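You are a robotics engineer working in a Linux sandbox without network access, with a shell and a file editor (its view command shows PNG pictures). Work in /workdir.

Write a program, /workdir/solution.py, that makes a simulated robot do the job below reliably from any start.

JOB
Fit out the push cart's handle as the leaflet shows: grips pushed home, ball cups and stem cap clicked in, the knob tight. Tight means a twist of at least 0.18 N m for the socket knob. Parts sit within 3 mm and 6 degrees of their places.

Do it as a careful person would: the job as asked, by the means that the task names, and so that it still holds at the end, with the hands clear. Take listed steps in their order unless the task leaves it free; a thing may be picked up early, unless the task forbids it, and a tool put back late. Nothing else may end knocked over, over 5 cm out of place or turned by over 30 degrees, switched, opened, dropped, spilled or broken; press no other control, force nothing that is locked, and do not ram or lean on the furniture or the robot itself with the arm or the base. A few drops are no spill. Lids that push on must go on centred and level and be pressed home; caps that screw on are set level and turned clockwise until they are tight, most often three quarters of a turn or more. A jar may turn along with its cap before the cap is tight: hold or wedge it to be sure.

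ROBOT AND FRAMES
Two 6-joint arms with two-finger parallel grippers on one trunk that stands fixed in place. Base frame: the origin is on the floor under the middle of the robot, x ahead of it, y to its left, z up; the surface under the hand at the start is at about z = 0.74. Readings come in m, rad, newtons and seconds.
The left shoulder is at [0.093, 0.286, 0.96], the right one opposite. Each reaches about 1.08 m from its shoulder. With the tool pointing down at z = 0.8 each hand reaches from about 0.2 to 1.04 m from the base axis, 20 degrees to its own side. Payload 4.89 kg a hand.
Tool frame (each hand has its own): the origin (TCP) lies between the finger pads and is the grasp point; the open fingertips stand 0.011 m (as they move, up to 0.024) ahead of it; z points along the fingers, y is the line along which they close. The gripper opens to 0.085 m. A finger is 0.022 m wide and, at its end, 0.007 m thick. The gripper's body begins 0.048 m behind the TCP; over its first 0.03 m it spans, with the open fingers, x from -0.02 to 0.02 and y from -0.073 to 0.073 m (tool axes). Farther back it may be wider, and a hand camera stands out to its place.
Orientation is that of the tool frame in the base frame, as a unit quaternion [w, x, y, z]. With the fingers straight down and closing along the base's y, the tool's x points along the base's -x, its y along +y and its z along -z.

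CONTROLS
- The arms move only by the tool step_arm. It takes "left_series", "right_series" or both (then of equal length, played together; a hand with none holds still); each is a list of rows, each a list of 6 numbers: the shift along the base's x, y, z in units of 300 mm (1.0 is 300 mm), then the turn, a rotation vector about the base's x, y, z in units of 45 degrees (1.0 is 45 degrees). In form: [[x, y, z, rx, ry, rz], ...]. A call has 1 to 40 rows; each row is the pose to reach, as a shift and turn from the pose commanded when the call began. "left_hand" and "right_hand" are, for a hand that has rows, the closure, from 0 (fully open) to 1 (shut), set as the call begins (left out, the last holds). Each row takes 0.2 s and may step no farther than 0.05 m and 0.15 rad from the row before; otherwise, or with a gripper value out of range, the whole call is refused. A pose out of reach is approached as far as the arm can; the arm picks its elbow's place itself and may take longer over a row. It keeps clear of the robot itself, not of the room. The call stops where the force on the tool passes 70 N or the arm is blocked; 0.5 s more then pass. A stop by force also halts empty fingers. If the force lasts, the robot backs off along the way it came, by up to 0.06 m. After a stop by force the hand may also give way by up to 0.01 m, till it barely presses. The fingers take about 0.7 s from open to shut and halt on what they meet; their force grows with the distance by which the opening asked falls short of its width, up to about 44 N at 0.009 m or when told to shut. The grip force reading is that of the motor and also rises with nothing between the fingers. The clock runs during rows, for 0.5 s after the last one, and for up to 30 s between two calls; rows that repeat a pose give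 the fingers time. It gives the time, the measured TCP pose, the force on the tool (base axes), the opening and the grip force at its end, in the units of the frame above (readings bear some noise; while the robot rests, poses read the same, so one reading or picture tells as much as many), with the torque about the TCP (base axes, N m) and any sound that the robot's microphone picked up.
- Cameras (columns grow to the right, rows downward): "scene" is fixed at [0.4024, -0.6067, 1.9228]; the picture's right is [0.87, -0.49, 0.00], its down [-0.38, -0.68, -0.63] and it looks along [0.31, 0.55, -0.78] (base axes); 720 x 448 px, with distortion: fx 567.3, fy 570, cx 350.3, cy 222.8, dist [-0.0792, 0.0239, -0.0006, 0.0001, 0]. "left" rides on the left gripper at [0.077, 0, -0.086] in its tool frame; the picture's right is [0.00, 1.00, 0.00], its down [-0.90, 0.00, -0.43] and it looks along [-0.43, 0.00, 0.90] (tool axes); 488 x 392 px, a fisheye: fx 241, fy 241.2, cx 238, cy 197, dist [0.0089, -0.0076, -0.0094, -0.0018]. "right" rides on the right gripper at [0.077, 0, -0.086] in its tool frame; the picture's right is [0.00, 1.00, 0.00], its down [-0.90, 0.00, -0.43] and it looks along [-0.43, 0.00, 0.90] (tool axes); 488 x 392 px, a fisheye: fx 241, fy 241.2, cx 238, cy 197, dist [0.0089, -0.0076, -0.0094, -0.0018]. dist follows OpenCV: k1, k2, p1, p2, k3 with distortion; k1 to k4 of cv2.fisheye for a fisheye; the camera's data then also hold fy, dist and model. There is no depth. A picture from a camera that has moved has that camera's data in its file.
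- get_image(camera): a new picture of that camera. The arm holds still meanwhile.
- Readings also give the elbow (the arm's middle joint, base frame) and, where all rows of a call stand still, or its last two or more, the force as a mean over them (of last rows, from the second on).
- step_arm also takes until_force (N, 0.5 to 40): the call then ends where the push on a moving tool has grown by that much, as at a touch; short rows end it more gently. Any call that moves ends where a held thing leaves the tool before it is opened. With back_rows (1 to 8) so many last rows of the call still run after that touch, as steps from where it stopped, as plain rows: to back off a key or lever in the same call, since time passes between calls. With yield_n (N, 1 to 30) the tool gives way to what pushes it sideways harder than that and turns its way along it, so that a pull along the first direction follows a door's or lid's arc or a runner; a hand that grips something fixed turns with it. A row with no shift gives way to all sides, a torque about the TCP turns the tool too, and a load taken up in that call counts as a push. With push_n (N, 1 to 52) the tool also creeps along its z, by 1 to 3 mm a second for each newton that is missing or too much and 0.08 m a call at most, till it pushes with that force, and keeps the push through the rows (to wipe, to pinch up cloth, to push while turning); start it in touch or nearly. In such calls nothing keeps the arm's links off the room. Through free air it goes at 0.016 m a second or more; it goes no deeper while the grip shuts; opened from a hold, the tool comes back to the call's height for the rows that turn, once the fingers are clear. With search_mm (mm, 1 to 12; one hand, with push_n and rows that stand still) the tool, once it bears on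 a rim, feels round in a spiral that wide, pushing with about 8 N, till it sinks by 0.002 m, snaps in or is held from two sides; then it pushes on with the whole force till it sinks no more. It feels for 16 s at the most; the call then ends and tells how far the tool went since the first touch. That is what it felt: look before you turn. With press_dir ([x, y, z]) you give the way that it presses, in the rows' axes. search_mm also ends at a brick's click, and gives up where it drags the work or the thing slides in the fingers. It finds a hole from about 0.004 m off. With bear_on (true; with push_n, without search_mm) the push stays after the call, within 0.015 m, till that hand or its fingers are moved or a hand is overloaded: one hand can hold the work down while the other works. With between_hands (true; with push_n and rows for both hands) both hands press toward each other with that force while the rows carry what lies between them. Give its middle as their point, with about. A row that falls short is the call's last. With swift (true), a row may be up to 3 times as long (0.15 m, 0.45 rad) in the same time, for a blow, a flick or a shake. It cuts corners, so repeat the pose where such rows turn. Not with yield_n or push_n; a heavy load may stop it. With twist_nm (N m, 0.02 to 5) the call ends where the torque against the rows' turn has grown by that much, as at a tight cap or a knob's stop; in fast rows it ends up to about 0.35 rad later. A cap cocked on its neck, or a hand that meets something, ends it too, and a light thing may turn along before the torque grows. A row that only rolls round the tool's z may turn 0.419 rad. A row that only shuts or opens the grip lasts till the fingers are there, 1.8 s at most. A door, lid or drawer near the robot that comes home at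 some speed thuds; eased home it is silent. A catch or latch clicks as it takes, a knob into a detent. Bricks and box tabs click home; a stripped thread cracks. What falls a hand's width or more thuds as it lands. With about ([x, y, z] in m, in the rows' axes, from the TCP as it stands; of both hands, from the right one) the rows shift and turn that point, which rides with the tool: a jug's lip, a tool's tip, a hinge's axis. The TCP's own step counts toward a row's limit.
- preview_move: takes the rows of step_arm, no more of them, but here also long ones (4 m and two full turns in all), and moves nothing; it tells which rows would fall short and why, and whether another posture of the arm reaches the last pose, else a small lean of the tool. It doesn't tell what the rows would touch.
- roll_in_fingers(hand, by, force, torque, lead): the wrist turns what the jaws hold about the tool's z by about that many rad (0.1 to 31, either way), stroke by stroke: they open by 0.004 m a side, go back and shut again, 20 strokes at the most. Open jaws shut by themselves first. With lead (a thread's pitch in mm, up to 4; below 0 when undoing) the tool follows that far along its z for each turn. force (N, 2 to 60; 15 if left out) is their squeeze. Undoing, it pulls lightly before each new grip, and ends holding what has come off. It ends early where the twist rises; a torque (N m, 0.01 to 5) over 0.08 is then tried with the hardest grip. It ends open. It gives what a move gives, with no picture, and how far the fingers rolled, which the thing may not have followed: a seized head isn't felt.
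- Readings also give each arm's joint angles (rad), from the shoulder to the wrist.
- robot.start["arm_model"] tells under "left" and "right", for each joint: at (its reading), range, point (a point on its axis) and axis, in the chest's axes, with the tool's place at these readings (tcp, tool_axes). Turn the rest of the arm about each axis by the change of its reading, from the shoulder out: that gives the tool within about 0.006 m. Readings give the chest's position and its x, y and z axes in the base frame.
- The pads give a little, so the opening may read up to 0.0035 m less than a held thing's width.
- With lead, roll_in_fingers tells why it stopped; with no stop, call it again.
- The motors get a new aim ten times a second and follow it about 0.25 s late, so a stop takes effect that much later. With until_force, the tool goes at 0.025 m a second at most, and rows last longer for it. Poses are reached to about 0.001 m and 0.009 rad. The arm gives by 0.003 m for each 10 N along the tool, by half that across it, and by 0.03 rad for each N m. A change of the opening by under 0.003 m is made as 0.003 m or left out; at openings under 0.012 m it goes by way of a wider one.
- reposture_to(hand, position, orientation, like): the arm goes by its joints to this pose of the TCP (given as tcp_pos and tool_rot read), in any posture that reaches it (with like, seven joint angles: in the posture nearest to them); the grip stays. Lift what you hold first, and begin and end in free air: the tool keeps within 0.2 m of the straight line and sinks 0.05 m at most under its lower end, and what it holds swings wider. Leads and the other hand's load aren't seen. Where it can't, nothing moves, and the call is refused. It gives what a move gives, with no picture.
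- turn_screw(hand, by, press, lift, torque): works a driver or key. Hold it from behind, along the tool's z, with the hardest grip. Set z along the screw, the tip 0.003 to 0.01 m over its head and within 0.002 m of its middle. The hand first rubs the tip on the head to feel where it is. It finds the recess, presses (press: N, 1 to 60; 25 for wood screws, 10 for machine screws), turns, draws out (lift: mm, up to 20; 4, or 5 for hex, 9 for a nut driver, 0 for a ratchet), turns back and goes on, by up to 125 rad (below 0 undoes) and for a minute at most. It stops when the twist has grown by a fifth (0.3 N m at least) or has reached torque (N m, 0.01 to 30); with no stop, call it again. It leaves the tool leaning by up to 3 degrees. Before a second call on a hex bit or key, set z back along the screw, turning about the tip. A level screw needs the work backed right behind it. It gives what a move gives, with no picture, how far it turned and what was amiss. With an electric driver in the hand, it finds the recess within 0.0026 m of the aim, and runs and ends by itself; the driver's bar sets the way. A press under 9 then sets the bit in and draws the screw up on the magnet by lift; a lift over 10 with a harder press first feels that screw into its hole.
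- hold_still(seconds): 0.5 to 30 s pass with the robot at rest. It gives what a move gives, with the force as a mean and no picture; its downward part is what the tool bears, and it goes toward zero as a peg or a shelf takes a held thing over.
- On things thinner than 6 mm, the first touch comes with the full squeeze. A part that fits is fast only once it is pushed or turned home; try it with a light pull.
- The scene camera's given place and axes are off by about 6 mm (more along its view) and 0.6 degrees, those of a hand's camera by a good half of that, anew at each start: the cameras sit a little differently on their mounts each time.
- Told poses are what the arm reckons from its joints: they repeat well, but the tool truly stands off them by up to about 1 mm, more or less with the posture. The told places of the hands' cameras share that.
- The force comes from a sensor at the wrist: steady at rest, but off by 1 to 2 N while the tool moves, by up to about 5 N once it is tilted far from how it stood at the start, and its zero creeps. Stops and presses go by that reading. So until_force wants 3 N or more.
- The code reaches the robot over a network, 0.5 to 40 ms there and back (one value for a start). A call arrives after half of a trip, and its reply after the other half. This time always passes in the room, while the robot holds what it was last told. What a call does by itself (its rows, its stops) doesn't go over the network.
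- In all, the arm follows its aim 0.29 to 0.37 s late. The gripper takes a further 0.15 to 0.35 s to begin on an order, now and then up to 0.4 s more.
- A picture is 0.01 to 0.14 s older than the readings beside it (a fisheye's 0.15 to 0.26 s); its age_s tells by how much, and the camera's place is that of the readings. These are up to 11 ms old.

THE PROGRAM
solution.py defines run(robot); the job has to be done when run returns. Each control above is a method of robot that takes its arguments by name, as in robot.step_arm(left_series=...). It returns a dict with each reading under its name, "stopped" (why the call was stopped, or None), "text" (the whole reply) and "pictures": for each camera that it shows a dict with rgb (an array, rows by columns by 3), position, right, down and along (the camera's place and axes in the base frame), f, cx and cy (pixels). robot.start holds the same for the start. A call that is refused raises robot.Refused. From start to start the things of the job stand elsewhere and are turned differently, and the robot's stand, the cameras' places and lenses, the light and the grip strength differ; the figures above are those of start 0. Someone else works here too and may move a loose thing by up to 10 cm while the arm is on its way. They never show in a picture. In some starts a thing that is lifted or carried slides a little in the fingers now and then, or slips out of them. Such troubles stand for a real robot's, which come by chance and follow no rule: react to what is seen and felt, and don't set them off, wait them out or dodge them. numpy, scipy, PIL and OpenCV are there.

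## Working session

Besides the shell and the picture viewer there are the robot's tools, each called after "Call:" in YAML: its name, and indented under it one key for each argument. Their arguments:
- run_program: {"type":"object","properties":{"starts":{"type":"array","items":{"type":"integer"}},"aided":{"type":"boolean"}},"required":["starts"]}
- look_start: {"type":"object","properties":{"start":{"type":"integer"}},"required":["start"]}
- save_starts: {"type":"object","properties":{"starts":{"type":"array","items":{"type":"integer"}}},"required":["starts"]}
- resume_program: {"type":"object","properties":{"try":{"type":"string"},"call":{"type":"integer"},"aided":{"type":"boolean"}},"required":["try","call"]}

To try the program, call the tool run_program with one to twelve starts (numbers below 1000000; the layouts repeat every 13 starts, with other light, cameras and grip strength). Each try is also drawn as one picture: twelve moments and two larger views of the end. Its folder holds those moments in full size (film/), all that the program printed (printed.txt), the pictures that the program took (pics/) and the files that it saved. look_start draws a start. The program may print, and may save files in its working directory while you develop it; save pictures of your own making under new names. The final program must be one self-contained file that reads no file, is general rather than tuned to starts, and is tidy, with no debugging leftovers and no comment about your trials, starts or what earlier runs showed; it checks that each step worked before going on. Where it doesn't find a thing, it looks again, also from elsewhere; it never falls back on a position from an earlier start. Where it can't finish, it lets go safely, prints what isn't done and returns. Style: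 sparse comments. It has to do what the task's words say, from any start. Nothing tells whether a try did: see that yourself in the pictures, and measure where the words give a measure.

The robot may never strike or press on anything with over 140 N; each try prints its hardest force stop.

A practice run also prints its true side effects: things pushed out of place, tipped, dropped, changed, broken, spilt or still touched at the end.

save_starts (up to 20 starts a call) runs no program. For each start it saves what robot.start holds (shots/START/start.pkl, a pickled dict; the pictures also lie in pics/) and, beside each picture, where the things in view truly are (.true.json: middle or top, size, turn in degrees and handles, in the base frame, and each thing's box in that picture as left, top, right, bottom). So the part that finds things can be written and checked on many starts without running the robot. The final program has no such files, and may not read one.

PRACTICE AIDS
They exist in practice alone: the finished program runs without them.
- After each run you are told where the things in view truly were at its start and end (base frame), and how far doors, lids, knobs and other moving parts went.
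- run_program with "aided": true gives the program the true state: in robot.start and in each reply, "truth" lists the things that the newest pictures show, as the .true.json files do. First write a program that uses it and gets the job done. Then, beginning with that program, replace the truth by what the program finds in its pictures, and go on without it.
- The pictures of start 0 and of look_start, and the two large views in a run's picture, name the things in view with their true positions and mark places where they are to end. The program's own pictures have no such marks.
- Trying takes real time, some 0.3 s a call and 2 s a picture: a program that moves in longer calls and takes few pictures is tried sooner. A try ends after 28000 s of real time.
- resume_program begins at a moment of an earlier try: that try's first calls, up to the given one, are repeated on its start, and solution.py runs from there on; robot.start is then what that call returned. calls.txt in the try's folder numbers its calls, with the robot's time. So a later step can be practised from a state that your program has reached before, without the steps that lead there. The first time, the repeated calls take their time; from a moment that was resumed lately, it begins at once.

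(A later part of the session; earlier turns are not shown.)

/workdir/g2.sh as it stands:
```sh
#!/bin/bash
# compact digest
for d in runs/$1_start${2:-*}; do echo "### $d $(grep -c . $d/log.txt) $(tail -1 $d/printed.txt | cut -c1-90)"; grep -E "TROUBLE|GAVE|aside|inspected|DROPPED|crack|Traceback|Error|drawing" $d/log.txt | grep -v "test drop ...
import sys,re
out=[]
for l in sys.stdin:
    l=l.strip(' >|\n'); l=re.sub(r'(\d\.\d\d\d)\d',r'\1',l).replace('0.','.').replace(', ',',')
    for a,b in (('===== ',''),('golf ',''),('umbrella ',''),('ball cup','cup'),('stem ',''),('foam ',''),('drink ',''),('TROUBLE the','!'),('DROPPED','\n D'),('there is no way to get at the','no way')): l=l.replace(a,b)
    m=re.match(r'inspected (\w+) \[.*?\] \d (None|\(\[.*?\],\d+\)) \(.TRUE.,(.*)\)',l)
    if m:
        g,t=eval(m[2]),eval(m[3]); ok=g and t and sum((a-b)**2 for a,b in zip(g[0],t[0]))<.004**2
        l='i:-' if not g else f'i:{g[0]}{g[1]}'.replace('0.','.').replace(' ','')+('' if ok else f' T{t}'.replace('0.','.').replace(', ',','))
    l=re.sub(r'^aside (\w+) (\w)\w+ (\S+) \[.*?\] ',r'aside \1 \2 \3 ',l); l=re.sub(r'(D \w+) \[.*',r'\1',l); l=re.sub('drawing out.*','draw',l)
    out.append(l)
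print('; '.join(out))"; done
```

Call:
run_program:
  starts: [47,48,49,50,51,52,53,54,55,56,57,58]
  aided: true

```text
start 47: the program ran to its end; ended at 978 s after 475 calls; force stops 0; side effects: none; picture: runs/022_start47/film.png
truly, at the start (base frame, m): foam grip middle [0.797, 0.275, 0.756], turned -74.0 degrees; foam grip middle [0.681, 0.034, 0.756], turned -69.0 degrees; golf ball middle [0.911, 0.479, 0.77], turned -87.0 degrees; golf ball middle [0.915, 0.421, 0.77], turned -87.0 degrees; golf ball middle [0.918, 0.363, 0.77], turned -87.0 degrees; golf tee middle [0.928, -0.199, 0.772], turned -82.0 degrees; golf tee middle [0.933, -0.234, 0.772], turned -82.0 degrees; score pencil middle [0.937, -0.269, 0.789], turned -82.0 degrees; club brush middle [0.915, -0.121, 0.793], turned -82.0 degrees; console lid middle [0.781, 0.416, 0.752], turned -92.0 degrees; drink holder middle [0.673, 0.413, 0.768], turned -97.0 degrees; umbrella socket middle [0.821, -0.229, 0.758], turned -66.0 degrees; umbrella tube middle [0.694, -0.245, 0.795], turned -75.0 degrees; stem cap middle [0.689, 0.193, 0.747], turned -64.0 degrees; ball cup middle [0.807, 0.507, 0.751], turned -98.0 degrees; ball cup middle [0.848, 0.444, 0.751], turned -95.0 degrees
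truly, at the end (base frame, m): foam grip middle [0.753, 0.196, 0.791], turned -90.0 degrees; foam grip middle [0.753, -0.018, 0.791], turned 90.0 degrees; golf ball middle [0.809, 0.09, 0.817], turned -147.0 degrees; golf ball middle [0.809, 0.03, 0.817], turned -179.0 degrees; golf ball middle [0.809, 0.15, 0.817], turned -147.0 degrees; golf tee middle [0.868, 0.077, 0.795], turned -112.0 degrees; golf tee middle [0.869, 0.049, 0.795], turned 22.0 degrees; golf tee middle [0.87, 0.023, 0.795], turned 23.0 degrees; score pencil middle [0.869, -0.007, 0.812], turned -54.0 degrees; club brush middle [0.805, -0.006, 0.816], turned -23.0 degrees; console lid middle [0.866, 0.145, 0.795], turned 90.0 degrees; drink holder middle [0.855, 0.251, 0.77], turned -90.0 degrees; umbrella socket middle [0.856, -0.071, 0.808], turned -90.0 degrees; umbrella tube middle [0.855, -0.094, 0.857], turned -60.0 degrees; stem cap middle [0.755, 0.09, 0.817], turned -60.0 degrees; ball cup middle [0.809, 0.03, 0.791], turned -120.0 degrees
The handle is fitted out.

start 48: the program ran to its end; ended at 702 s after 340 calls; force stops 0; side effects: none; picture: runs/022_start48/film.png
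truly, at the start (base frame, m): foam grip middle [0.688, 0.171, 0.756], turned -97.0 degrees; foam grip middle [0.68, 0.021, 0.756], turned -64.0 degrees; golf ball middle [1.004, 0.427, 0.77], turned -127.0 degrees; golf ball middle [0.969, 0.38, 0.77], turned -127.0 degrees; golf ball middle [0.934, 0.334, 0.77], turned -127.0 degrees; golf tee middle [0.921, -0.202, 0.772], turned -87.0 degrees; golf tee middle [0.922, -0.238, 0.772], turned -87.0 degrees; golf tee middle [0.924, -0.274, 0.772], turned -87.0 degrees; score pencil middle [0.925, -0.309, 0.789], turned -87.0 degrees; club brush middle [0.917, -0.159, 0.793], turned -87.0 degrees; console lid middle [0.777, 0.407, 0.752], turned -100.0 degrees; drink holder middle [0.685, 0.402, 0.768], turned -90.0 degrees; umbrella socket middle [0.772, -0.133, 0.758], turned -73.0 degrees; umbrella tube middle [0.758, -0.295, 0.795], turned -112.0 degrees; stem cap middle [0.686, 0.304, 0.747], turned -60.0 degrees; ball cup middle [0.844, 0.507, 0.751], turned -83.0 degrees
truly, at the end (base frame, m): foam grip middle [0.753, -0.016, 0.791], turned -90.0 degrees; foam grip middle [0.753, 0.196, 0.791], turned -90.0 degrees; golf ball middle [0.809, 0.09, 0.817], turned -157.0 degrees; golf ball middle [0.809, 0.03, 0.817], turned 173.0 degrees; golf ball middle [0.809, 0.15, 0.817], turned -174.0 degrees; golf tee middle [0.868, 0.077, 0.795], turned -101.0 degrees; golf tee middle [0.869, 0.051, 0.795], turned 17.0 degrees; golf tee middle [1.017, 0.031, 0.743], turned 6.0 degrees; score pencil middle [0.925, -0.309, 0.789], turned -87.0 degrees; club brush middle [0.917, -0.159, 0.793], turned -87.0 degrees; console lid middle [0.866, 0.144, 0.795], turned 89.0 degrees; drink holder middle [0.685, 0.402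, 0.768], turned -90.0 degrees; umbrella socket middle [0.657, -0.169, 0.758], turned -90.0 degrees; umbrella tube middle [0.758, -0.295, 0.795], turned -112.0 degrees; stem cap middle [0.755, 0.09, 0.817], turned -120.0 degrees; ball cup middle [0.809, 0.03, 0.791], turned -143.0 degrees
Stopped: no golf tee was found. Not fitted: golf tee, pencil, brush, drink holder, umbrella socket, knob, umbrella tube.

start 49: the program ran to its end; ended at 1030 s after 523 calls; force stops 0; side effects: none; picture: runs/022_start49/film.png
truly, at the start (base frame, m): foam grip middle [0.694, 0.141, 0.756], turned -95.0 degrees; foam grip middle [0.674, -0.051, 0.756], turned -84.0 degrees; golf ball middle [1.001, 0.413, 0.77], turned -86.0 degrees; golf ball middle [1.005, 0.355, 0.77], turned -86.0 degrees; golf ball middle [1.01, 0.297, 0.77], turned -86.0 degrees; golf tee middle [0.945, -0.194, 0.772], turned -85.0 degrees; golf tee middle [0.949, -0.229, 0.772], turned -85.0 degrees; golf tee middle [0.952, -0.265, 0.772], turned -85.0 degrees; score pencil middle [0.954, -0.301, 0.789], turned -84.0 degrees; club brush middle [0.94, -0.151, 0.793], turned -84.0 degrees; console lid middle [0.729, 0.459, 0.752], turned -121.0 degrees; drink holder middle [0.738, 0.321, 0.768], turned -88.0 degrees; umbrella socket middle [0.846, -0.273, 0.758], turned -63.0 degrees; umbrella tube middle [0.758, -0.143, 0.795], turned -57.0 degrees; stem cap middle [0.655, 0.324, 0.747], turned -85.0 degrees; ball cup middle [0.928, 0.469, 0.751], turned -129.0 degrees
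truly, at the end (base frame, m): foam grip middle [0.753, -0.016, 0.791], turned -90.0 degrees; foam grip middle [0.753, 0.196, 0.791], turned 90.0 degrees; golf ball middle [0.809, 0.09, 0.817], turned -56.0 degrees; golf ball middle [0.809, 0.03, 0.817], turned -85.0 degrees; golf ball middle [0.809, 0.15, 0.817], turned -129.0 degrees; golf tee middle [0.868, 0.078, 0.795], turned -99.0 degrees; golf tee middle [0.868, 0.05, 0.795], turned -70.0 degrees; golf tee middle [0.869, 0.022, 0.795], turned 8.0 degrees; score pencil middle [0.869, -0.006, 0.812], turned -54.0 degrees; club brush middle [0.805, -0.006, 0.816], turned 5.0 degrees; console lid middle [0.866, 0.145, 0.795], turned 90.0 degrees; drink holder middle [0.855, 0.251, 0.77], turned -90.0 degrees; umbrella socket middle [0.855, -0.071, 0.808], turned -89.0 degrees; umbrella tube middle [0.856, -0.094, 0.857], turned -57.0 degrees; stem cap middle [0.755, 0.09, 0.817], turned -100.0 degrees; ball cup middle [0.809, 0.03, 0.791], turned -159.0 degrees
The handle is fitted out.

start 50: the program ran to its end; ended at 1269 s after 580 calls; force stops 0; side effects: none; picture: runs/022_start50/film.png
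truly, at the start (base frame, m): foam grip middle [0.676, 0.187, 0.756], turned -99.0 degrees; foam grip middle [0.667, -0.012, 0.756], turned -81.0 degrees; golf ball middle [0.948, 0.471, 0.77], turned -85.0 degrees; golf ball middle [0.953, 0.414, 0.77], turned -85.0 degrees; golf ball middle [0.958, 0.356, 0.77], turned -85.0 degrees; golf tee middle [0.943, -0.164, 0.772], turned -100.0 degrees; golf tee middle [0.937, -0.2, 0.772], turned -100.0 degrees; golf tee middle [0.931, -0.235, 0.772], turned -100.0 degrees; score pencil middle [0.924, -0.27, 0.789], turned -99.0 degrees; club brush middle [0.949, -0.122, 0.793], turned -99.0 degrees; console lid middle [0.737, 0.338, 0.752], turned -87.0 degrees; drink holder middle [0.672, 0.459, 0.768], turned -71.0 degrees; umbrella socket middle [0.801, -0.227, 0.758], turned -109.0 degrees; umbrella tube middle [0.721, -0.155, 0.795], turned -91.0 degrees; stem cap middle [0.676, 0.311, 0.747], turned -91.0 degrees; ball cup middle [0.85, 0.524, 0.751], turned -110.0 degrees
truly, at the end (base frame, m): foam grip middle [0.753, 0.196, 0.791], turned -90.0 degrees; foam grip middle [0.753, -0.016, 0.791], turned 90.0 degrees; golf ball middle [0.809, 0.09, 0.817], turned -161.0 degrees; golf ball middle [0.809, 0.03, 0.817], turned 171.0 degrees; golf ball middle [0.809, 0.15, 0.817], turned -130.0 degrees; golf tee middle [0.869, 0.078, 0.795], turned -99.0 degrees; golf tee middle [0.87, 0.051, 0.795], turned -70.0 degrees; golf tee middle [0.87, 0.022, 0.795], turned 21.0 degrees; score pencil middle [0.869, -0.006, 0.812], turned -34.0 degrees; club brush middle [0.805, -0.006, 0.816], turned -24.0 degrees; console lid middle [0.866, 0.145, 0.795], turned 90.0 degrees; drink holder middle [0.855, 0.251, 0.77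], turned -90.0 degrees; umbrella socket middle [0.855, -0.071, 0.808], turned -90.0 degrees; umbrella tube middle [0.856, -0.094, 0.857], turned -91.0 degrees; stem cap middle [0.755, 0.09, 0.817], turned -106.0 degrees; ball cup middle [0.809, 0.03, 0.791], turned -140.0 degrees
The handle is fitted out.

start 51: the program ran to its end; ended at 932 s after 475 calls; force stops 0; side effects: none; picture: runs/022_start51/film.png
truly, at the start (base frame, m): foam grip middle [0.679, 0.166, 0.756], turned -111.0 degrees; foam grip middle [0.705, 0.0, 0.756], turned -80.0 degrees; golf ball middle [0.95, 0.485, 0.77], turned -94.0 degrees; golf ball middle [0.946, 0.427, 0.77], turned -94.0 degrees; golf ball middle [0.942, 0.369, 0.77], turned -94.0 degrees; golf tee middle [0.915, -0.084, 0.772], turned -81.0 degrees; golf tee middle [0.921, -0.119, 0.772], turned -81.0 degrees; golf tee middle [0.926, -0.155, 0.772], turned -81.0 degrees; score pencil middle [0.93, -0.19, 0.789], turned -81.0 degrees; club brush middle [0.907, -0.042, 0.793], turned -81.0 degrees; console lid middle [0.717, 0.46, 0.752], turned -90.0 degrees; drink holder middle [0.749, 0.322, 0.768], turned -86.0 degrees; umbrella socket middle [0.834, -0.244, 0.758], turned -99.0 degrees; umbrella tube middle [0.734, -0.269, 0.795], turned -121.0 degrees; stem cap middle [0.673, 0.325, 0.747], turned -77.0 degrees; ball cup middle [0.8, 0.543, 0.751], turned -57.0 degrees
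truly, at the end (base frame, m): foam grip middle [0.753, 0.196, 0.791], turned -90.0 degrees; foam grip middle [0.753, -0.016, 0.791], turned -90.0 degrees; golf ball middle [0.809, 0.09, 0.817], turned -154.0 degrees; golf ball middle [0.809, 0.03, 0.817], turned 175.0 degrees; golf ball middle [0.809, 0.15, 0.817], turned -139.0 degrees; golf tee middle [0.869, 0.051, 0.795], turned 24.0 degrees; golf tee middle [0.87, 0.023, 0.795], turned 23.0 degrees; score pencil middle [0.869, -0.007, 0.812], turned -65.0 degrees; club brush middle [0.805, -0.007, 0.816], turned -126.0 degrees; console lid middle [0.866, 0.145, 0.795], turned 90.0 degrees; drink holder middle [0.855, 0.251, 0.77], turned -90.0 degrees; umbrella socket middle [0.855, -0.07, 0.808], turned -90.0 degrees; umbrella tube middle [0.855, -0.094, 0.857], turned -106.0 degrees; stem cap middle [0.755, 0.09, 0.817], turned -92.0 degrees; ball cup middle [0.809, 0.03, 0.791], turned -88.0 degrees; ball cup middle [0.809, 0.09, 0.791], turned -103.0 degrees
The handle is fitted out.

start 52: the program ran to its end; ended at 968 s after 479 calls; force stops 0; side effects: none; picture: runs/022_start52/film.png
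truly, at the start (base frame, m): foam grip middle [0.72, 0.267, 0.756], turned -89.0 degrees; foam grip middle [0.665, 0.103, 0.756], turned -57.0 degrees; golf ball middle [0.942, 0.435, 0.77], turned -86.0 degrees; golf ball middle [0.946, 0.377, 0.77], turned -86.0 degrees; golf ball middle [0.95, 0.319, 0.77], turned -86.0 degrees; golf tee middle [0.938, -0.14, 0.772], turned -65.0 degrees; golf tee middle [0.969, -0.205, 0.772], turned -65.0 degrees; score pencil middle [0.982, -0.237, 0.789], turned -65.0 degrees; club brush middle [0.919, -0.102, 0.793], turned -65.0 degrees; console lid middle [0.772, 0.462, 0.752], turned -93.0 degrees; drink holder middle [0.67, 0.393, 0.768], turned -78.0 degrees; umbrella socket middle [0.838, -0.156, 0.758], turned -116.0 degrees; umbrella tube middle [0.746, -0.277, 0.795], turned -98.0 degrees; stem cap middle [0.658, 0.238, 0.747], turned -56.0 degrees; ball cup middle [0.908, 0.513, 0.751], turned -106.0 degrees; ball cup middle [0.844, 0.469, 0.751], turned -81.0 degrees
truly, at the end (base frame, m): foam grip middle [0.753, 0.196, 0.791], turned -90.0 degrees; foam grip middle [0.753, -0.016, 0.791], turned 90.0 degrees; golf ball middle [0.809, 0.09, 0.817], turned -161.0 degrees; golf ball middle [0.809, 0.03, 0.817], turned -87.0 degrees; golf ball middle [0.809, 0.15, 0.817], turned -131.0 degrees; golf tee middle [0.869, 0.051, 0.795], turned 24.0 degrees; golf tee middle [0.87, 0.023, 0.795], turned 24.0 degrees; score pencil middle [0.869, -0.006, 0.812], turned -50.0 degrees; club brush middle [0.805, -0.006, 0.816], turned 10.0 degrees; console lid middle [0.866, 0.145, 0.795], turned 90.0 degrees; drink holder middle [0.855, 0.251, 0.771], turned -90.0 degrees; umbrella socket middle [0.855, -0.07,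 0.808], turned -90.0 degrees; umbrella tube middle [0.855, -0.094, 0.857], turned -83.0 degrees; stem cap middle [0.755, 0.09, 0.817], turned -70.0 degrees; ball cup middle [0.809, 0.03, 0.791], turned -136.0 degrees; ball cup middle [0.809, 0.09, 0.791], turned -97.0 degrees
The handle is fitted out.

start 53: the program ran to its end; ended at 1031 s after 506 calls; force stops 0; side effects: none; picture: runs/022_start53/film.png
truly, at the start (base frame, m): foam grip middle [0.685, 0.16, 0.756], turned -99.0 degrees; foam grip middle [0.664, -0.038, 0.756], turned -60.0 degrees; golf ball middle [0.92, 0.521, 0.77], turned -89.0 degrees; golf ball middle [0.921, 0.463, 0.77], turned -89.0 degrees; golf ball middle [0.922, 0.405, 0.77], turned -89.0 degrees; golf tee middle [0.984, -0.223, 0.772], turned -114.0 degrees; golf tee middle [0.969, -0.256, 0.772], turned -114.0 degrees; golf tee middle [0.954, -0.289, 0.772], turned -114.0 degrees; score pencil middle [0.939, -0.321, 0.789], turned -114.0 degrees; club brush middle [1.0, -0.184, 0.793], turned -114.0 degrees; console lid middle [0.772, 0.395, 0.752], turned -89.0 degrees; drink holder middle [0.657, 0.427, 0.768], turned -89.0 degrees; umbrella socket middle [0.86, -0.166, 0.758], turned -111.0 degrees; umbrella tube middle [0.774, -0.138, 0.795], turned -87.0 degrees; stem cap middle [0.657, 0.261, 0.747], turned -83.0 degrees; ball cup middle [0.77, 0.492, 0.751], turned -54.0 degrees
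truly, at the end (base frame, m): foam grip middle [0.753, 0.196, 0.791], turned 90.0 degrees; foam grip middle [0.753, -0.016, 0.791], turned 90.0 degrees; golf ball middle [0.809, 0.09, 0.817], turned -149.0 degrees; golf ball middle [0.809, 0.03, 0.817], turned -179.0 degrees; golf ball middle [0.809, 0.15, 0.817], turned -149.0 degrees; golf tee middle [0.868, 0.078, 0.795], turned -132.0 degrees; golf tee middle [0.869, 0.049, 0.795], turned -71.0 degrees; golf tee middle [0.87, 0.021, 0.795], turned 20.0 degrees; score pencil middle [0.869, -0.007, 0.812], turned -98.0 degrees; club brush middle [0.805, -0.006, 0.816], turned -68.0 degrees; console lid middle [0.866, 0.144, 0.795], turned 90.0 degrees; drink holder middle [0.855, 0.251, 0.77], turned -90.0 degrees; umbrella socket middle [0.855, -0.071, 0.808], turned -90.0 degrees; umbrella tube middle [0.855, -0.096, 0.857], turned -89.0 degrees; stem cap middle [0.755, 0.09, 0.817], turned -88.0 degrees; ball cup middle [0.809, 0.03, 0.791], turned -88.0 degrees
The handle is fitted out.

start 54: the program ran to its end; ended at 1006 s after 500 calls; force stops 0; side effects: none; picture: runs/022_start54/film.png
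truly, at the start (base frame, m): foam grip middle [0.659, 0.149, 0.756], turned -90.0 degrees; foam grip middle [0.701, -0.045, 0.756], turned -68.0 degrees; golf ball middle [1.005, 0.506, 0.77], turned -124.0 degrees; golf ball middle [0.972, 0.459, 0.77], turned -124.0 degrees; golf ball middle [0.939, 0.411, 0.77], turned -124.0 degrees; golf tee middle [0.913, -0.153, 0.772], turned -87.0 degrees; golf tee middle [0.915, -0.189, 0.772], turned -87.0 degrees; golf tee middle [0.916, -0.225, 0.772], turned -87.0 degrees; score pencil middle [0.917, -0.261, 0.789], turned -87.0 degrees; club brush middle [0.909, -0.111, 0.793], turned -87.0 degrees; console lid middle [0.709, 0.476, 0.752], turned -74.0 degrees; drink holder middle [0.756, 0.323, 0.768], turned -65.0 degrees; umbrella socket middle [0.824, -0.211, 0.758], turned -75.0 degrees; umbrella tube middle [0.734, -0.228, 0.795], turned -70.0 degrees; stem cap middle [0.718, 0.22, 0.747], turned -65.0 degrees; ball cup middle [0.803, 0.51, 0.751], turned -120.0 degrees
truly, at the end (base frame, m): foam grip middle [0.753, 0.196, 0.791], turned 90.0 degrees; foam grip middle [0.753, -0.016, 0.791], turned 90.0 degrees; golf ball middle [0.809, 0.09, 0.817], turned -154.0 degrees; golf ball middle [0.809, 0.03, 0.817], turned 176.0 degrees; golf ball middle [0.809, 0.15, 0.817], turned 176.0 degrees; golf tee middle [0.87, 0.078, 0.795], turned -106.0 degrees; golf tee middle [0.869, 0.049, 0.795], turned 16.0 degrees; golf tee middle [0.868, 0.021, 0.795], turned 34.0 degrees; score pencil middle [0.869, -0.006, 0.812], turned -72.0 degrees; club brush middle [0.805, -0.006, 0.816], turned -27.0 degrees; console lid middle [0.865, 0.145, 0.795], turned 90.0 degrees; drink holder middle [0.855, 0.251, 0.77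], turned -90.0 degrees; umbrella socket middle [0.855, -0.07, 0.808], turned -90.0 degrees; umbrella tube middle [0.855, -0.094, 0.857], turned -55.0 degrees; stem cap middle [0.755, 0.09, 0.817], turned -80.0 degrees; ball cup middle [0.809, 0.03, 0.791], turned -150.0 degrees
The handle is fitted out.

start 55: the program ran to its end; ended at 998 s after 486 calls; force stops 0; side effects: none; picture: runs/022_start55/film.png
truly, at the start (base frame, m): foam grip middle [0.669, 0.115, 0.756], turned -87.0 degrees; foam grip middle [0.646, -0.015, 0.756], turned -102.0 degrees; golf ball middle [0.99, 0.457, 0.77], turned -63.0 degrees; golf ball middle [1.016, 0.405, 0.77], turned -63.0 degrees; golf ball middle [1.043, 0.354, 0.77], turned -63.0 degrees; golf tee middle [0.919, -0.135, 0.772], turned -96.0 degrees; golf tee middle [0.916, -0.17, 0.772], turned -96.0 degrees; golf tee middle [0.912, -0.206, 0.772], turned -96.0 degrees; score pencil middle [0.907, -0.241, 0.789], turned -96.0 degrees; club brush middle [0.922, -0.092, 0.793], turned -96.0 degrees; console lid middle [0.778, 0.43, 0.752], turned -89.0 degrees; drink holder middle [0.671, 0.421, 0.768], turned -105.0 degrees; umbrella socket middle [0.75, -0.198, 0.758], turned -109.0 degrees; umbrella tube middle [0.637, -0.245, 0.795], turned -93.0 degrees; stem cap middle [0.667, 0.202, 0.747], turned -99.0 degrees; ball cup middle [0.854, 0.522, 0.751], turned -105.0 degrees
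truly, at the end (base frame, m): foam grip middle [0.753, 0.196, 0.791], turned 90.0 degrees; foam grip middle [0.753, -0.016, 0.791], turned -90.0 degrees; golf ball middle [0.809, 0.09, 0.817], turned -48.0 degrees; golf ball middle [0.809, 0.03, 0.817], turned -92.0 degrees; golf ball middle [0.809, 0.15, 0.817], turned -108.0 degrees; golf tee middle [0.868, 0.077, 0.795], turned -112.0 degrees; golf tee middle [0.868, 0.049, 0.795], turned -68.0 degrees; golf tee middle [0.869, 0.021, 0.795], turned 23.0 degrees; score pencil middle [0.869, -0.006, 0.812], turned -82.0 degrees; club brush middle [0.805, -0.006, 0.816], turned -16.0 degrees; console lid middle [0.866, 0.145, 0.795], turned 90.0 degrees; drink holder middle [0.855, 0.251, 0.77], turned -90.0 degrees; umbrella socket middle [0.855, -0.071, 0.808], turned -90.0 degrees; umbrella tube middle [0.855, -0.094, 0.857], turned -82.0 degrees; stem cap middle [0.755, 0.09, 0.817], turned -94.0 degrees; ball cup middle [0.809, 0.03, 0.791], turned -149.0 degrees
The handle is fitted out.

start 56: the program ran to its end; ended at 905 s after 466 calls; force stops 0; side effects: none; picture: runs/022_start56/film.png
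truly, at the start (base frame, m): foam grip middle [0.69, 0.152, 0.756], turned -102.0 degrees; foam grip middle [0.678, 0.016, 0.756], turned -70.0 degrees; golf ball middle [0.964, 0.406, 0.77], turned -93.0 degrees; golf ball middle [0.961, 0.348, 0.77], turned -93.0 degrees; golf ball middle [0.957, 0.29, 0.77], turned -93.0 degrees; golf tee middle [0.93, -0.172, 0.772], turned -104.0 degrees; golf tee middle [0.921, -0.207, 0.772], turned -104.0 degrees; golf tee middle [0.913, -0.242, 0.772], turned -104.0 degrees; score pencil middle [0.903, -0.276, 0.789], turned -104.0 degrees; club brush middle [0.938, -0.13, 0.793], turned -104.0 degrees; console lid middle [0.775, 0.419, 0.752], turned -92.0 degrees; drink holder middle [0.68, 0.426, 0.768], turned -92.0 degrees; umbrella socket middle [0.805, -0.16, 0.758], turned -80.0 degrees; umbrella tube middle [0.75, -0.261, 0.795], turned -61.0 degrees; stem cap middle [0.735, 0.309, 0.747], turned -73.0 degrees; ball cup middle [0.759, 0.532, 0.751], turned -92.0 degrees
truly, at the end (base frame, m): foam grip middle [0.753, -0.016, 0.791], turned -90.0 degrees; foam grip middle [0.753, 0.196, 0.791], turned -90.0 degrees; golf ball middle [0.809, 0.09, 0.817], turned -153.0 degrees; golf ball middle [0.809, 0.03, 0.817], turned 177.0 degrees; golf ball middle [0.809, 0.15, 0.817], turned -138.0 degrees; golf tee middle [0.87, 0.078, 0.795], turned -104.0 degrees; golf tee middle [0.869, 0.049, 0.795], turned -75.0 degrees; golf tee middle [0.869, 0.022, 0.795], turned -88.0 degrees; score pencil middle [0.869, -0.007, 0.812], turned -93.0 degrees; club brush middle [0.805, -0.007, 0.816], turned -43.0 degrees; console lid middle [0.866, 0.144, 0.795], turned 89.0 degrees; drink holder middle [0.855, 0.251,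 0.77], turned -90.0 degrees; umbrella socket middle [0.855, -0.071, 0.808], turned -90.0 degrees; umbrella tube middle [0.855, -0.094, 0.857], turned -46.0 degrees; stem cap middle [0.755, 0.09, 0.817], turned -90.0 degrees; ball cup middle [0.809, 0.03, 0.791], turned -121.0 degrees
The handle is fitted out.

start 57: the program ran to its end; ended at 866 s after 449 calls; force stops 0; side effects: none; picture: runs/022_start57/film.png
truly, at the start (base frame, m): foam grip middle [0.79, 0.268, 0.756], turned -81.0 degrees; foam grip middle [0.663, 0.036, 0.756], turned -119.0 degrees; golf ball middle [0.915, 0.417, 0.77], turned -90.0 degrees; golf ball middle [0.915, 0.359, 0.77], turned -90.0 degrees; golf ball middle [0.915, 0.301, 0.77], turned -90.0 degrees; golf tee middle [0.988, -0.104, 0.772], turned -118.0 degrees; golf tee middle [0.971, -0.136, 0.772], turned -118.0 degrees; golf tee middle [0.954, -0.167, 0.772], turned -118.0 degrees; score pencil middle [0.936, -0.198, 0.789], turned -118.0 degrees; club brush middle [1.007, -0.066, 0.793], turned -118.0 degrees; console lid middle [0.773, 0.442, 0.752], turned -99.0 degrees; drink holder middle [0.677, 0.441, 0.768], turned -104.0 degrees; umbrella socket middle [0.848, -0.191, 0.758], turned -73.0 degrees; umbrella tube middle [0.7, -0.279, 0.795], turned -84.0 degrees; stem cap middle [0.705, 0.303, 0.747], turned -123.0 degrees; ball cup middle [0.87, 0.492, 0.751], turned -61.0 degrees
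truly, at the end (base frame, m): foam grip middle [0.753, 0.196, 0.791], turned -90.0 degrees; foam grip middle [0.753, -0.016, 0.791], turned -90.0 degrees; golf ball middle [0.809, 0.09, 0.817], turned -151.0 degrees; golf ball middle [0.809, 0.03, 0.817], turned 180.0 degrees; golf ball middle [0.809, 0.15, 0.817], turned -135.0 degrees; golf tee middle [0.87, 0.078, 0.795], turned -122.0 degrees; golf tee middle [0.87, 0.051, 0.795], turned -74.0 degrees; golf tee middle [0.868, 0.022, 0.795], turned -87.0 degrees; score pencil middle [0.869, -0.006, 0.812], turned -113.0 degrees; club brush middle [0.805, -0.006, 0.816], turned -74.0 degrees; console lid middle [0.866, 0.144, 0.795], turned 90.0 degrees; drink holder middle [0.855, 0.251, 0.77], turned -90.0 degrees; umbrella socket middle [0.855, -0.071, 0.808], turned -90.0 degrees; umbrella tube middle [0.855, -0.094, 0.857], turned -69.0 degrees; stem cap middle [0.755, 0.09, 0.817], turned -140.0 degrees; ball cup middle [0.809, 0.03, 0.791], turned -91.0 degrees
The handle is fitted out.

start 58: the program ran to its end; ended at 1157 s after 552 calls; force stops 0; side effects: none; picture: runs/022_start58/film.png
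truly, at the start (base frame, m): foam grip middle [0.68, 0.146, 0.756], turned -105.0 degrees; foam grip middle [0.686, -0.011, 0.756], turned -103.0 degrees; golf ball middle [0.934, 0.48, 0.77], turned -70.0 degrees; golf ball middle [0.953, 0.425, 0.77], turned -70.0 degrees; golf ball middle [0.973, 0.37, 0.77], turned -70.0 degrees; golf tee middle [0.938, -0.192, 0.772], turned -97.0 degrees; golf tee middle [0.934, -0.228, 0.772], turned -97.0 degrees; golf tee middle [0.929, -0.264, 0.772], turned -97.0 degrees; score pencil middle [0.924, -0.299, 0.789], turned -97.0 degrees; club brush middle [0.942, -0.15, 0.793], turned -97.0 degrees; console lid middle [0.774, 0.444, 0.752], turned -101.0 degrees; drink holder middle [0.671, 0.444, 0.768], turned -89.0 degrees; umbrella socket middle [0.861, -0.228, 0.758], turned -90.0 degrees; umbrella tube middle [0.746, -0.197, 0.795], turned -127.0 degrees; stem cap middle [0.707, 0.24, 0.747], turned -91.0 degrees; ball cup middle [0.854, 0.509, 0.751], turned -106.0 degrees
truly, at the end (base frame, m): foam grip middle [0.753, 0.196, 0.791], turned 90.0 degrees; foam grip middle [0.753, -0.016, 0.791], turned -90.0 degrees; golf ball middle [0.809, 0.09, 0.817], turned -40.0 degrees; golf ball middle [0.809, 0.03, 0.817], turned -91.0 degrees; golf ball middle [0.809, 0.15, 0.817], turned -115.0 degrees; golf tee middle [0.87, 0.078, 0.795], turned -113.0 degrees; golf tee middle [0.869, 0.051, 0.795], turned -68.0 degrees; golf tee middle [0.868, 0.022, 0.795], turned -57.0 degrees; score pencil middle [0.869, -0.006, 0.812], turned -68.0 degrees; club brush middle [0.805, -0.006, 0.816], turned -37.0 degrees; console lid middle [0.865, 0.145, 0.795], turned 90.0 degrees; drink holder middle [0.855, 0.251,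 0.77], turned -90.0 degrees; umbrella socket middle [0.855, -0.071, 0.808], turned -90.0 degrees; umbrella tube middle [0.855, -0.094, 0.857], turned -112.0 degrees; stem cap middle [0.755, 0.09, 0.817], turned -107.0 degrees; ball cup middle [0.809, 0.03, 0.791], turned -136.0 degrees
The handle is fitted out.
```

```bash
cd /workdir && ./g2.sh 022; for d in runs/022_*; do echo "## $d"; awk '/=====/{k=$3" "$4} /FAKE/{$1="";printf "\n%s",$0; f=1} /TRUE slide/{if(f) {s=$0; sub(/.*slide /,"",s); sub(/ pitch.*/,"",s); gsub(/ +/," ",s); printf " e%s",s}} /> foot/{printf " foot %s",$3} /first touch/{if(f) printf " T%s",$5} /searched/{if(f) printf " S%s",$3} /TROUBLE/{printf " !!%s",$0} /> seated|> gap|=====/{f=0} END{print ""}' $d/log.txt | sed 's/FAKE //; s/golf //; s/umbrella //; s/\.0\b//g; s/, /,/g'; done
```

```text
### runs/022_start47 766 The handle is fitted out.
aside knob r .0 [0,0] 0
### runs/022_start48 572 Stopped: no golf tee was found. Not fitted: golf tee, pencil, brush, drink holder, umbrell
aside grip r 8.5 [0,0] 0; aside socket r 15.0 [0,0] 0; i:[.808,.089,.817]0; i:-; ! tee does not sit in its place; GAVE UP no tee was found
### runs/022_start49 848 The handle is fitted out.
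aside holder l 15.0 [0,0] 0; aside grip r 9.2 [0,0] 0; aside tube r 15.0 [0,0] 0; i:[.809,.09,.817]0; i:[.837,.393,.767]0; ! holder has moved
### runs/022_start50 951 The handle is fitted out.
aside tube r 15.0 [0,0] 0; i:-; ! tee does not sit in its place; i:-; i:[.845,.004,.792]86; aside tee l .2 [-8,-12] 90; i:[.821,.447,.743]86
### runs/022_start51 770 The handle is fitted out.
aside holder l 15.0 [0,0] 0; i:[.651,.229,.756]0; ! grip has moved; aside grip l 4.8 [0,0] 0
### runs/022_start52 782 The handle is fitted out.
! part left the fingers; ! part left the fingers; draw
### runs/022_start53 825 The handle is fitted out.
aside tube r 15.0 [0,0] 0
### runs/022_start54 810 The handle is fitted out.
aside holder l 15.0 [0,0] 0; i:[.809,.088,.818]0; ! left arm did not arrive: it fell short; ! left arm did not arrive: it fell short
### runs/022_start55 796 The handle is fitted out.
aside knob r 6.9 [0,0] 0; i:[.808,.089,.818]0
### runs/022_start56 762 The handle is fitted out.
aside grip r 7.7 [0,0] 0; i:[.81,.09,.818]0; i:[.87,.078,.796]5
### runs/022_start57 715 The handle is fitted out.

### runs/022_start58 926 The handle is fitted out.
! part left the fingers; i:[.82,.372,.752]0; i:-; ! tee does not sit in its place; i:[.94,-.054,.743]86; aside tee l 1.2 [-25,-28] 90; i:[.981,.104,.743]86; i:[.868,.022,.796]3
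## runs/022_start47

 ball cup [1.1,0,2.5] 0 e[ 1. -1. 3.] tilt 0 T7.27 Twent S0.68
 ball cup [2.5,0,3.1] 0 T1.44
 tee [6.7,0,2.6] -0 e[6. 0. 3.] tilt 0 foot -8.7 e[ 9. -0. -5.] tilt 6 T-0.27
 tee [-5.2,0,0.4] 0 e[-5. -0. 0.] tilt 1 foot 4.9 e[-6. -1. 2.] tilt 1 T0.28
 brush [-4.2,0,5] 0 e[-5. -1. 5.] tilt 0 foot -0 e[ 1. -1. -2.] tilt 0 T0.22
## runs/022_start48

 ball [3,0,0] -0 e[ 3. -0. -0.] tilt 1 T0.74
 ball [-1.4,0,0] -0 e[-1,0,-0] tilt 2 T1.28
 lid [3.4,0,2.7] -0 e[4. 1. 3.] tilt 0 T7 Twent S3.08 e[0,1,-1] tilt 1 T5.69 Twent S-0.51
 tee [3.5,0,0.9] 0.6 e[ 4. -0. 1.] tilt 1 foot -1.5 e[ 2. -1. -2.] tilt 2 T-0.25
 tee [6.3,0,2.8] 3.4 e[ 9. -1. 2.] tilt 7 e[ 6. -1. -21.] tilt 0 T6.73 !!   > TROUBLE the golf tee does not sit in its place
## runs/022_start49

 drink holder [-2.9,0,4.8] 0 e[ 0. 0. 17.] tilt 0
 foam grip [1,0,0.2] 0 e[2. 0. 1.] tilt 1 T101.53 S12.34
 stem cap [0,0,3.6] -0 e[-0. 0. 3.] tilt 0 T1.56
 ball cup [0.5,0,2.7] 0 T1.81
 ball [1.2,0,0] 0 e[1,-0,-0] tilt 0 T0.4
 tee [-6.9,0,4.3] -0 e[-7. -0. 5.] tilt 1 foot 12.9 e[-9. -1. 0.] tilt 5 T-0.07
 tee [1.4,0,0.9] 0.2 e[1,-1,1] tilt 1 T2.79
 tee [-6.7,0,0.8] 4.6 e[-3. -1. -1.] tilt 7 foot 2.9 e[-2. -1. -1.] tilt 7 T20.43 e[ 2. -1. -3.] tilt 1 T0.51
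 pencil [4.5,0,2.6] -0 e[ 4. -1. 2.] tilt 0 foot 0.6 e[-2. -1. -1.] tilt 0 T-0.16
 brush [0.2,0,2.5] -0 e[-0. -0. 3.] tilt 0 T24.12 Twent S3.96 !!   > TROUBLE the drink holder has moved
## runs/022_start50

 foam grip [-3.6,0,3.4] 0 e[-2. 1. 3.] tilt 1 T101.04 S11.63
 tube [6.6,0,1.7] 0 e[5. 0. 2.] tilt 0
 stem cap [2.7,0,1] -0 e[ 4. -1. 1.] tilt 1 T1.71
 ball [0.8,0,0] 0 e[ 2. 0. -0.] tilt 0 T-0.43
 lid [3.3,0,1.7] -0 e[ 3. -0. 2.] tilt 0 T7.1 Twent S0.3
 tee [4,0,5.2] -4.7 e[-0. -0. 5.] tilt 4 foot 2.2 e[-2. 0. -2.] tilt 0 T0.41
 tee [4,0,0.6] 5.6 e[ 8. -0. -0.] tilt 8 e[ 6. 0. -20.] tilt 2 T7.67 !!   > TROUBLE the golf tee does not sit in its place
 brush [-6.1,0,5.2] 1.9 e[-7. 0. 5.] tilt 2 foot 6.8 e[-6. 0. 1.] tilt 2 T18.94 Twent S-3.39
 drink holder [4.1,0,6.1] 0 e[ 1. -2. 6.] tilt 0 T21.65 Twent S16.89 e[-1. -1. -2.] tilt 10 T25.84 Twent S3.5
## runs/022_start51
 !!   > TROUBLE the foam grip has moved
 foam grip [-5.2,0,2.3] 0 e[-5. -0. 2.] tilt 44 T99.6 S31.22
 foam grip [0.5,0,2.3] -0 e[1. 1. 3.] tilt 20
 stem cap [1.9,0,0.8] 0 e[2. 1. 1.] tilt 1 T1.41
 ball cup [-1.9,0,3.8] 0 e[-2. 0. 4.] tilt 0 T1.63
 ball [2.4,0,0] 0 e[3. 1. 0.] tilt 1 T0.46
 tee [-0.3,0,8] -0 e[-1. 1. 8.] tilt 0 T7.86
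 pencil [-1.7,0,0] 1.9 e[-1,1,1] tilt 2 T1.24
 brush [0.7,0,0.6] 1.8 e[ 2. 1. -0.] tilt 2 foot 6.4 e[ 2. 0. -1.] tilt 2 T21.93 Twent S0.18
 drink holder [-2.3,0,4.7] 0 e[0. 0. 4.] tilt 0 T21.99 Twent S1.89
 socket [3.1,0,4.6] 0 e[3. 0. 5.] tilt 0 T0.41
 knob [-3.9,0,0.2] -0 T6.69
## runs/022_start52
 !!   > TROUBLE the part left the fingers !!   > TROUBLE the part left the fingers
 foam grip [1.7,0,0.9] 0 e[1,1,1] tilt 0 T98.17 S8.47
 ball cup [0.2,0,1] 0 T1.75
 ball cup [2.7,0,1.5] -0 T2.27
 ball [-1.6,0,0] 0 e[-1,0,0] tilt 0 T0.47
 ball [-0.2,0,0] -0 e[1,1,-1] tilt 1 T1.28
 tee [1,0,5.4] 0.2 e[2. 0. 4.] tilt 1 foot 2 e[-1,0,-0] tilt 3 T0.42
 tee [-0.9,0,4.4] 0 e[-0. 1. 4.] tilt 2 T3.85
 brush [-5.4,0,2.4] -0 e[-5. 1. 2.] tilt 0 foot 0.1 e[1,0,-0] tilt 0 T0.95
 drink holder [-5.8,0,1.9] 0 e[0,1,1] tilt 0 T22.23 Twent S17.11 e[-1. 1. -3.] tilt 5 T22.43 Twent S20.38 e[-1. 1. -2.] tilt 2 T23.38 Twent S21.83 e[-0,1,-1] tilt 0 T22.59 Twent S2.26
 socket [1.8,0,3.8] 0 e[3. 0. 3.] tilt 0 T1.14
 tube [6.7,0,1.9] -4.1 e[3. 1. 2.] tilt 4 T1.31
## runs/022_start53

 foam grip [3.4,0,2.1] -0 e[4. 1. 6.] tilt 6 T102.25 Twent S12.61
 ball cup [0.2,0,4] -0 e[ 1. -1. 4.] tilt 0 T6.72 Twent S1.53
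 ball [2.1,0,0] -0 e[ 4. -0. -0.] tilt 1 T0.44
 tee [3,0,3] 2.7 e[ 5. -1. 2.] tilt 2 foot -0.3 e[ 1. -2. -3.] tilt 1 T0.01
 tee [-6.1,0,4.9] 0.2 e[-6. -1. 6.] tilt 2 foot 10.8 e[-8. -2. 1.] tilt 1 T-0
 tee [1.8,0,6.2] -1.4 e[ 2. -1. 6.] tilt 2 foot -1.5 e[ 3. -1. -3.] tilt 0 T0.15
 pencil [-5.2,0,5] 5.7 e[-6. -1. 6.] tilt 6 T26.7 Twent S5.24
 brush [2.7,0,4.2] 0 e[ 2. -1. 4.] tilt 0 foot 1.3 e[-1. -0. -2.] tilt 0 T-0.01
 drink holder [-6.7,0,6.5] 0 e[0. 0. 6.] tilt 0 T21.96 Twent S15.47 e[-2. 1. -2.] tilt 6 T22.65 Twent S16.19 e[-1. -1. -2.] tilt 4 T22.03 Twent S19.34 e[-1. -1. -2.] tilt 4 T22.33 Twent S9.76
## runs/022_start54

 stem cap [0.7,0,2.8] -0 e[1. 1. 3.] tilt 0 T0.68
 ball cup [1.1,0,2.3] -0 e[2. 1. 2.] tilt 0 T1.38
 lid [-5.7,0,3] 0 e[-4. -0. 3.] tilt 0 T9.96 Twent S6.38 e[-3. -0. 3.] tilt 1 T7.24 Twent S0.53
 tee [-0.9,0,5.9] -0 e[-1. 1. 6.] tilt 1 T6.98
 tee [-6.4,0,4.7] 0 e[-7. 1. 5.] tilt 2 foot 8.5 e[-8. 1. 2.] tilt 2 T0.11
 tee [0.5,0,6.3] 0 e[1. 1. 6.] tilt 2 foot 3.8 e[-2. 0. -1.] tilt 2 T-0.19
 drink holder [-1.9,0,5.8] 0 !!   > TROUBLE the left arm did not arrive: it fell short !!   > TROUBLE the left arm did not arrive: it fell short e[-2. 0. 4.] tilt 6
 socket [2.6,0,0.5] 0 e[2. 0. 0.] tilt 0 T0.6
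 knob [-1.9,0,4.3] -0 T6.5
## runs/022_start55

 stem cap [-1.9,0,4] -0 e[-2. 1. 4.] tilt 0 T1.81
 ball [-1.9,0,0] -0 e[-2. -0. 0.] tilt 1 T0.84
 ball [-2.8,0,0] 0 e[-0. 0. -6.] tilt 0 T1.73
 lid [0.4,0,4] 0 e[1. 0. 4.] tilt 0 T6.67 Twent S-0.73
 tee [5.8,0,7.5] 0.6 e[7. 0. 7.] tilt 1 foot -11.7 e[13. 1. -5.] tilt 9 T-0.74
 tee [-0.1,0,8.6] 4.8 e[3. 1. 8.] tilt 6 foot -1.2 e[ 3. 1. -2.] tilt 3 T0.19 foot -3
 pencil [-0.2,0,1.5] 5.9 e[4. 0. 0.] tilt 6 foot -9.8 e[1,0,-1] tilt 6 T19.64 Twent S-0.15
 brush [5.7,0,4.2] -4.5 e[3. 0. 5.] tilt 5 foot 2.2 e[ 2. 0. -1.] tilt 4 T-0.3
 tube [-2.3,0,1.3] 5.1 e[ 3. 0. -0.] tilt 5 T23.89 Twent S19.3 e[ 2. 1. -4.] tilt 5 T0.93
## runs/022_start56

 foam grip [5.9,0,0.2] 0 e[7. 0. 0.] tilt 10
 stem cap [1,0,1] -0 e[ 3. -0. 1.] tilt 0 T-0.38
 ball [-2,0,0] -0 e[-1,-1,-0] tilt 0 T0.86
 ball [-0.8,0,0] -0 e[ 2. -1. -3.] tilt 0 T0.26
 tee [-1.7,0,3.4] -0 e[-1. -0. 3.] tilt 1 T4.2
 tee [3.7,0,2.3] -2.7 e[2. 0. 2.] tilt 3 T4.46
 brush [-1.8,0,0.8] 0 e[-1,-0,0] tilt 0 foot 1.8 e[-1,-0,-1] tilt 2 T0.56
## runs/022_start57

 foam grip [1.2,0,1.5] 0 e[2. 1. 2.] tilt 2 T97.88 S8.35
 ball cup [1.2,0,0.4] -0 e[1,-1,0] tilt 1 T1.48
 ball [-1.9,0,0] -0 e[-2. 0. -0.] tilt 2 T1.69
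 tee [-2.1,0,2.3] 0 e[-3. 1. 3.] tilt 0 T23.24 foot 2 e[-4. 0. 1.] tilt 1 T-0.24
 pencil [3,0,5.5] 2.4 e[3. 0. 6.] tilt 3 foot -8.7 e[1,0,-1] tilt 2 T0.5
 knob [2.4,0,2.3] 0 T6.67
## runs/022_start58

 ball cup [2.9,0,2.8] 0 T1.79
 ball [-2.5,0,0] -0 e[-1,-1,0] tilt 0 T0.24
 ball [2.5,0,0] 0 e[ 3. -2. -0.] tilt 1 T0.84
 ball [-1.1,0,0] 0 e[-2. -1. -0.] tilt 0 T1.25 !!   > TROUBLE the part left the fingers
 tee [-0.8,0,3.3] -0 e[-0. 0. 3.] tilt 0 T3.73
 tee [6.1,0,6] 0 e[7. 0. 6.] tilt 3 e[ 4. -1. -16.] tilt 1 T8.16 !!   > TROUBLE the golf tee does not sit in its place foot 9.7
 pencil [5.8,0,8] 4.2 e[8. 0. 8.] tilt 4 foot -9.1 e[ 3. -1. -1.] tilt 4 T-0.59
 brush [-4.4,0,5.1] 5.7 e[-1. -0. 3.] tilt 6 foot -2.8 e[0,-1,-1] tilt 4 T-0.41
 tube [-0.9,0,4] -5.8 e[-7. 0. 6.] tilt 6 T1.04
```

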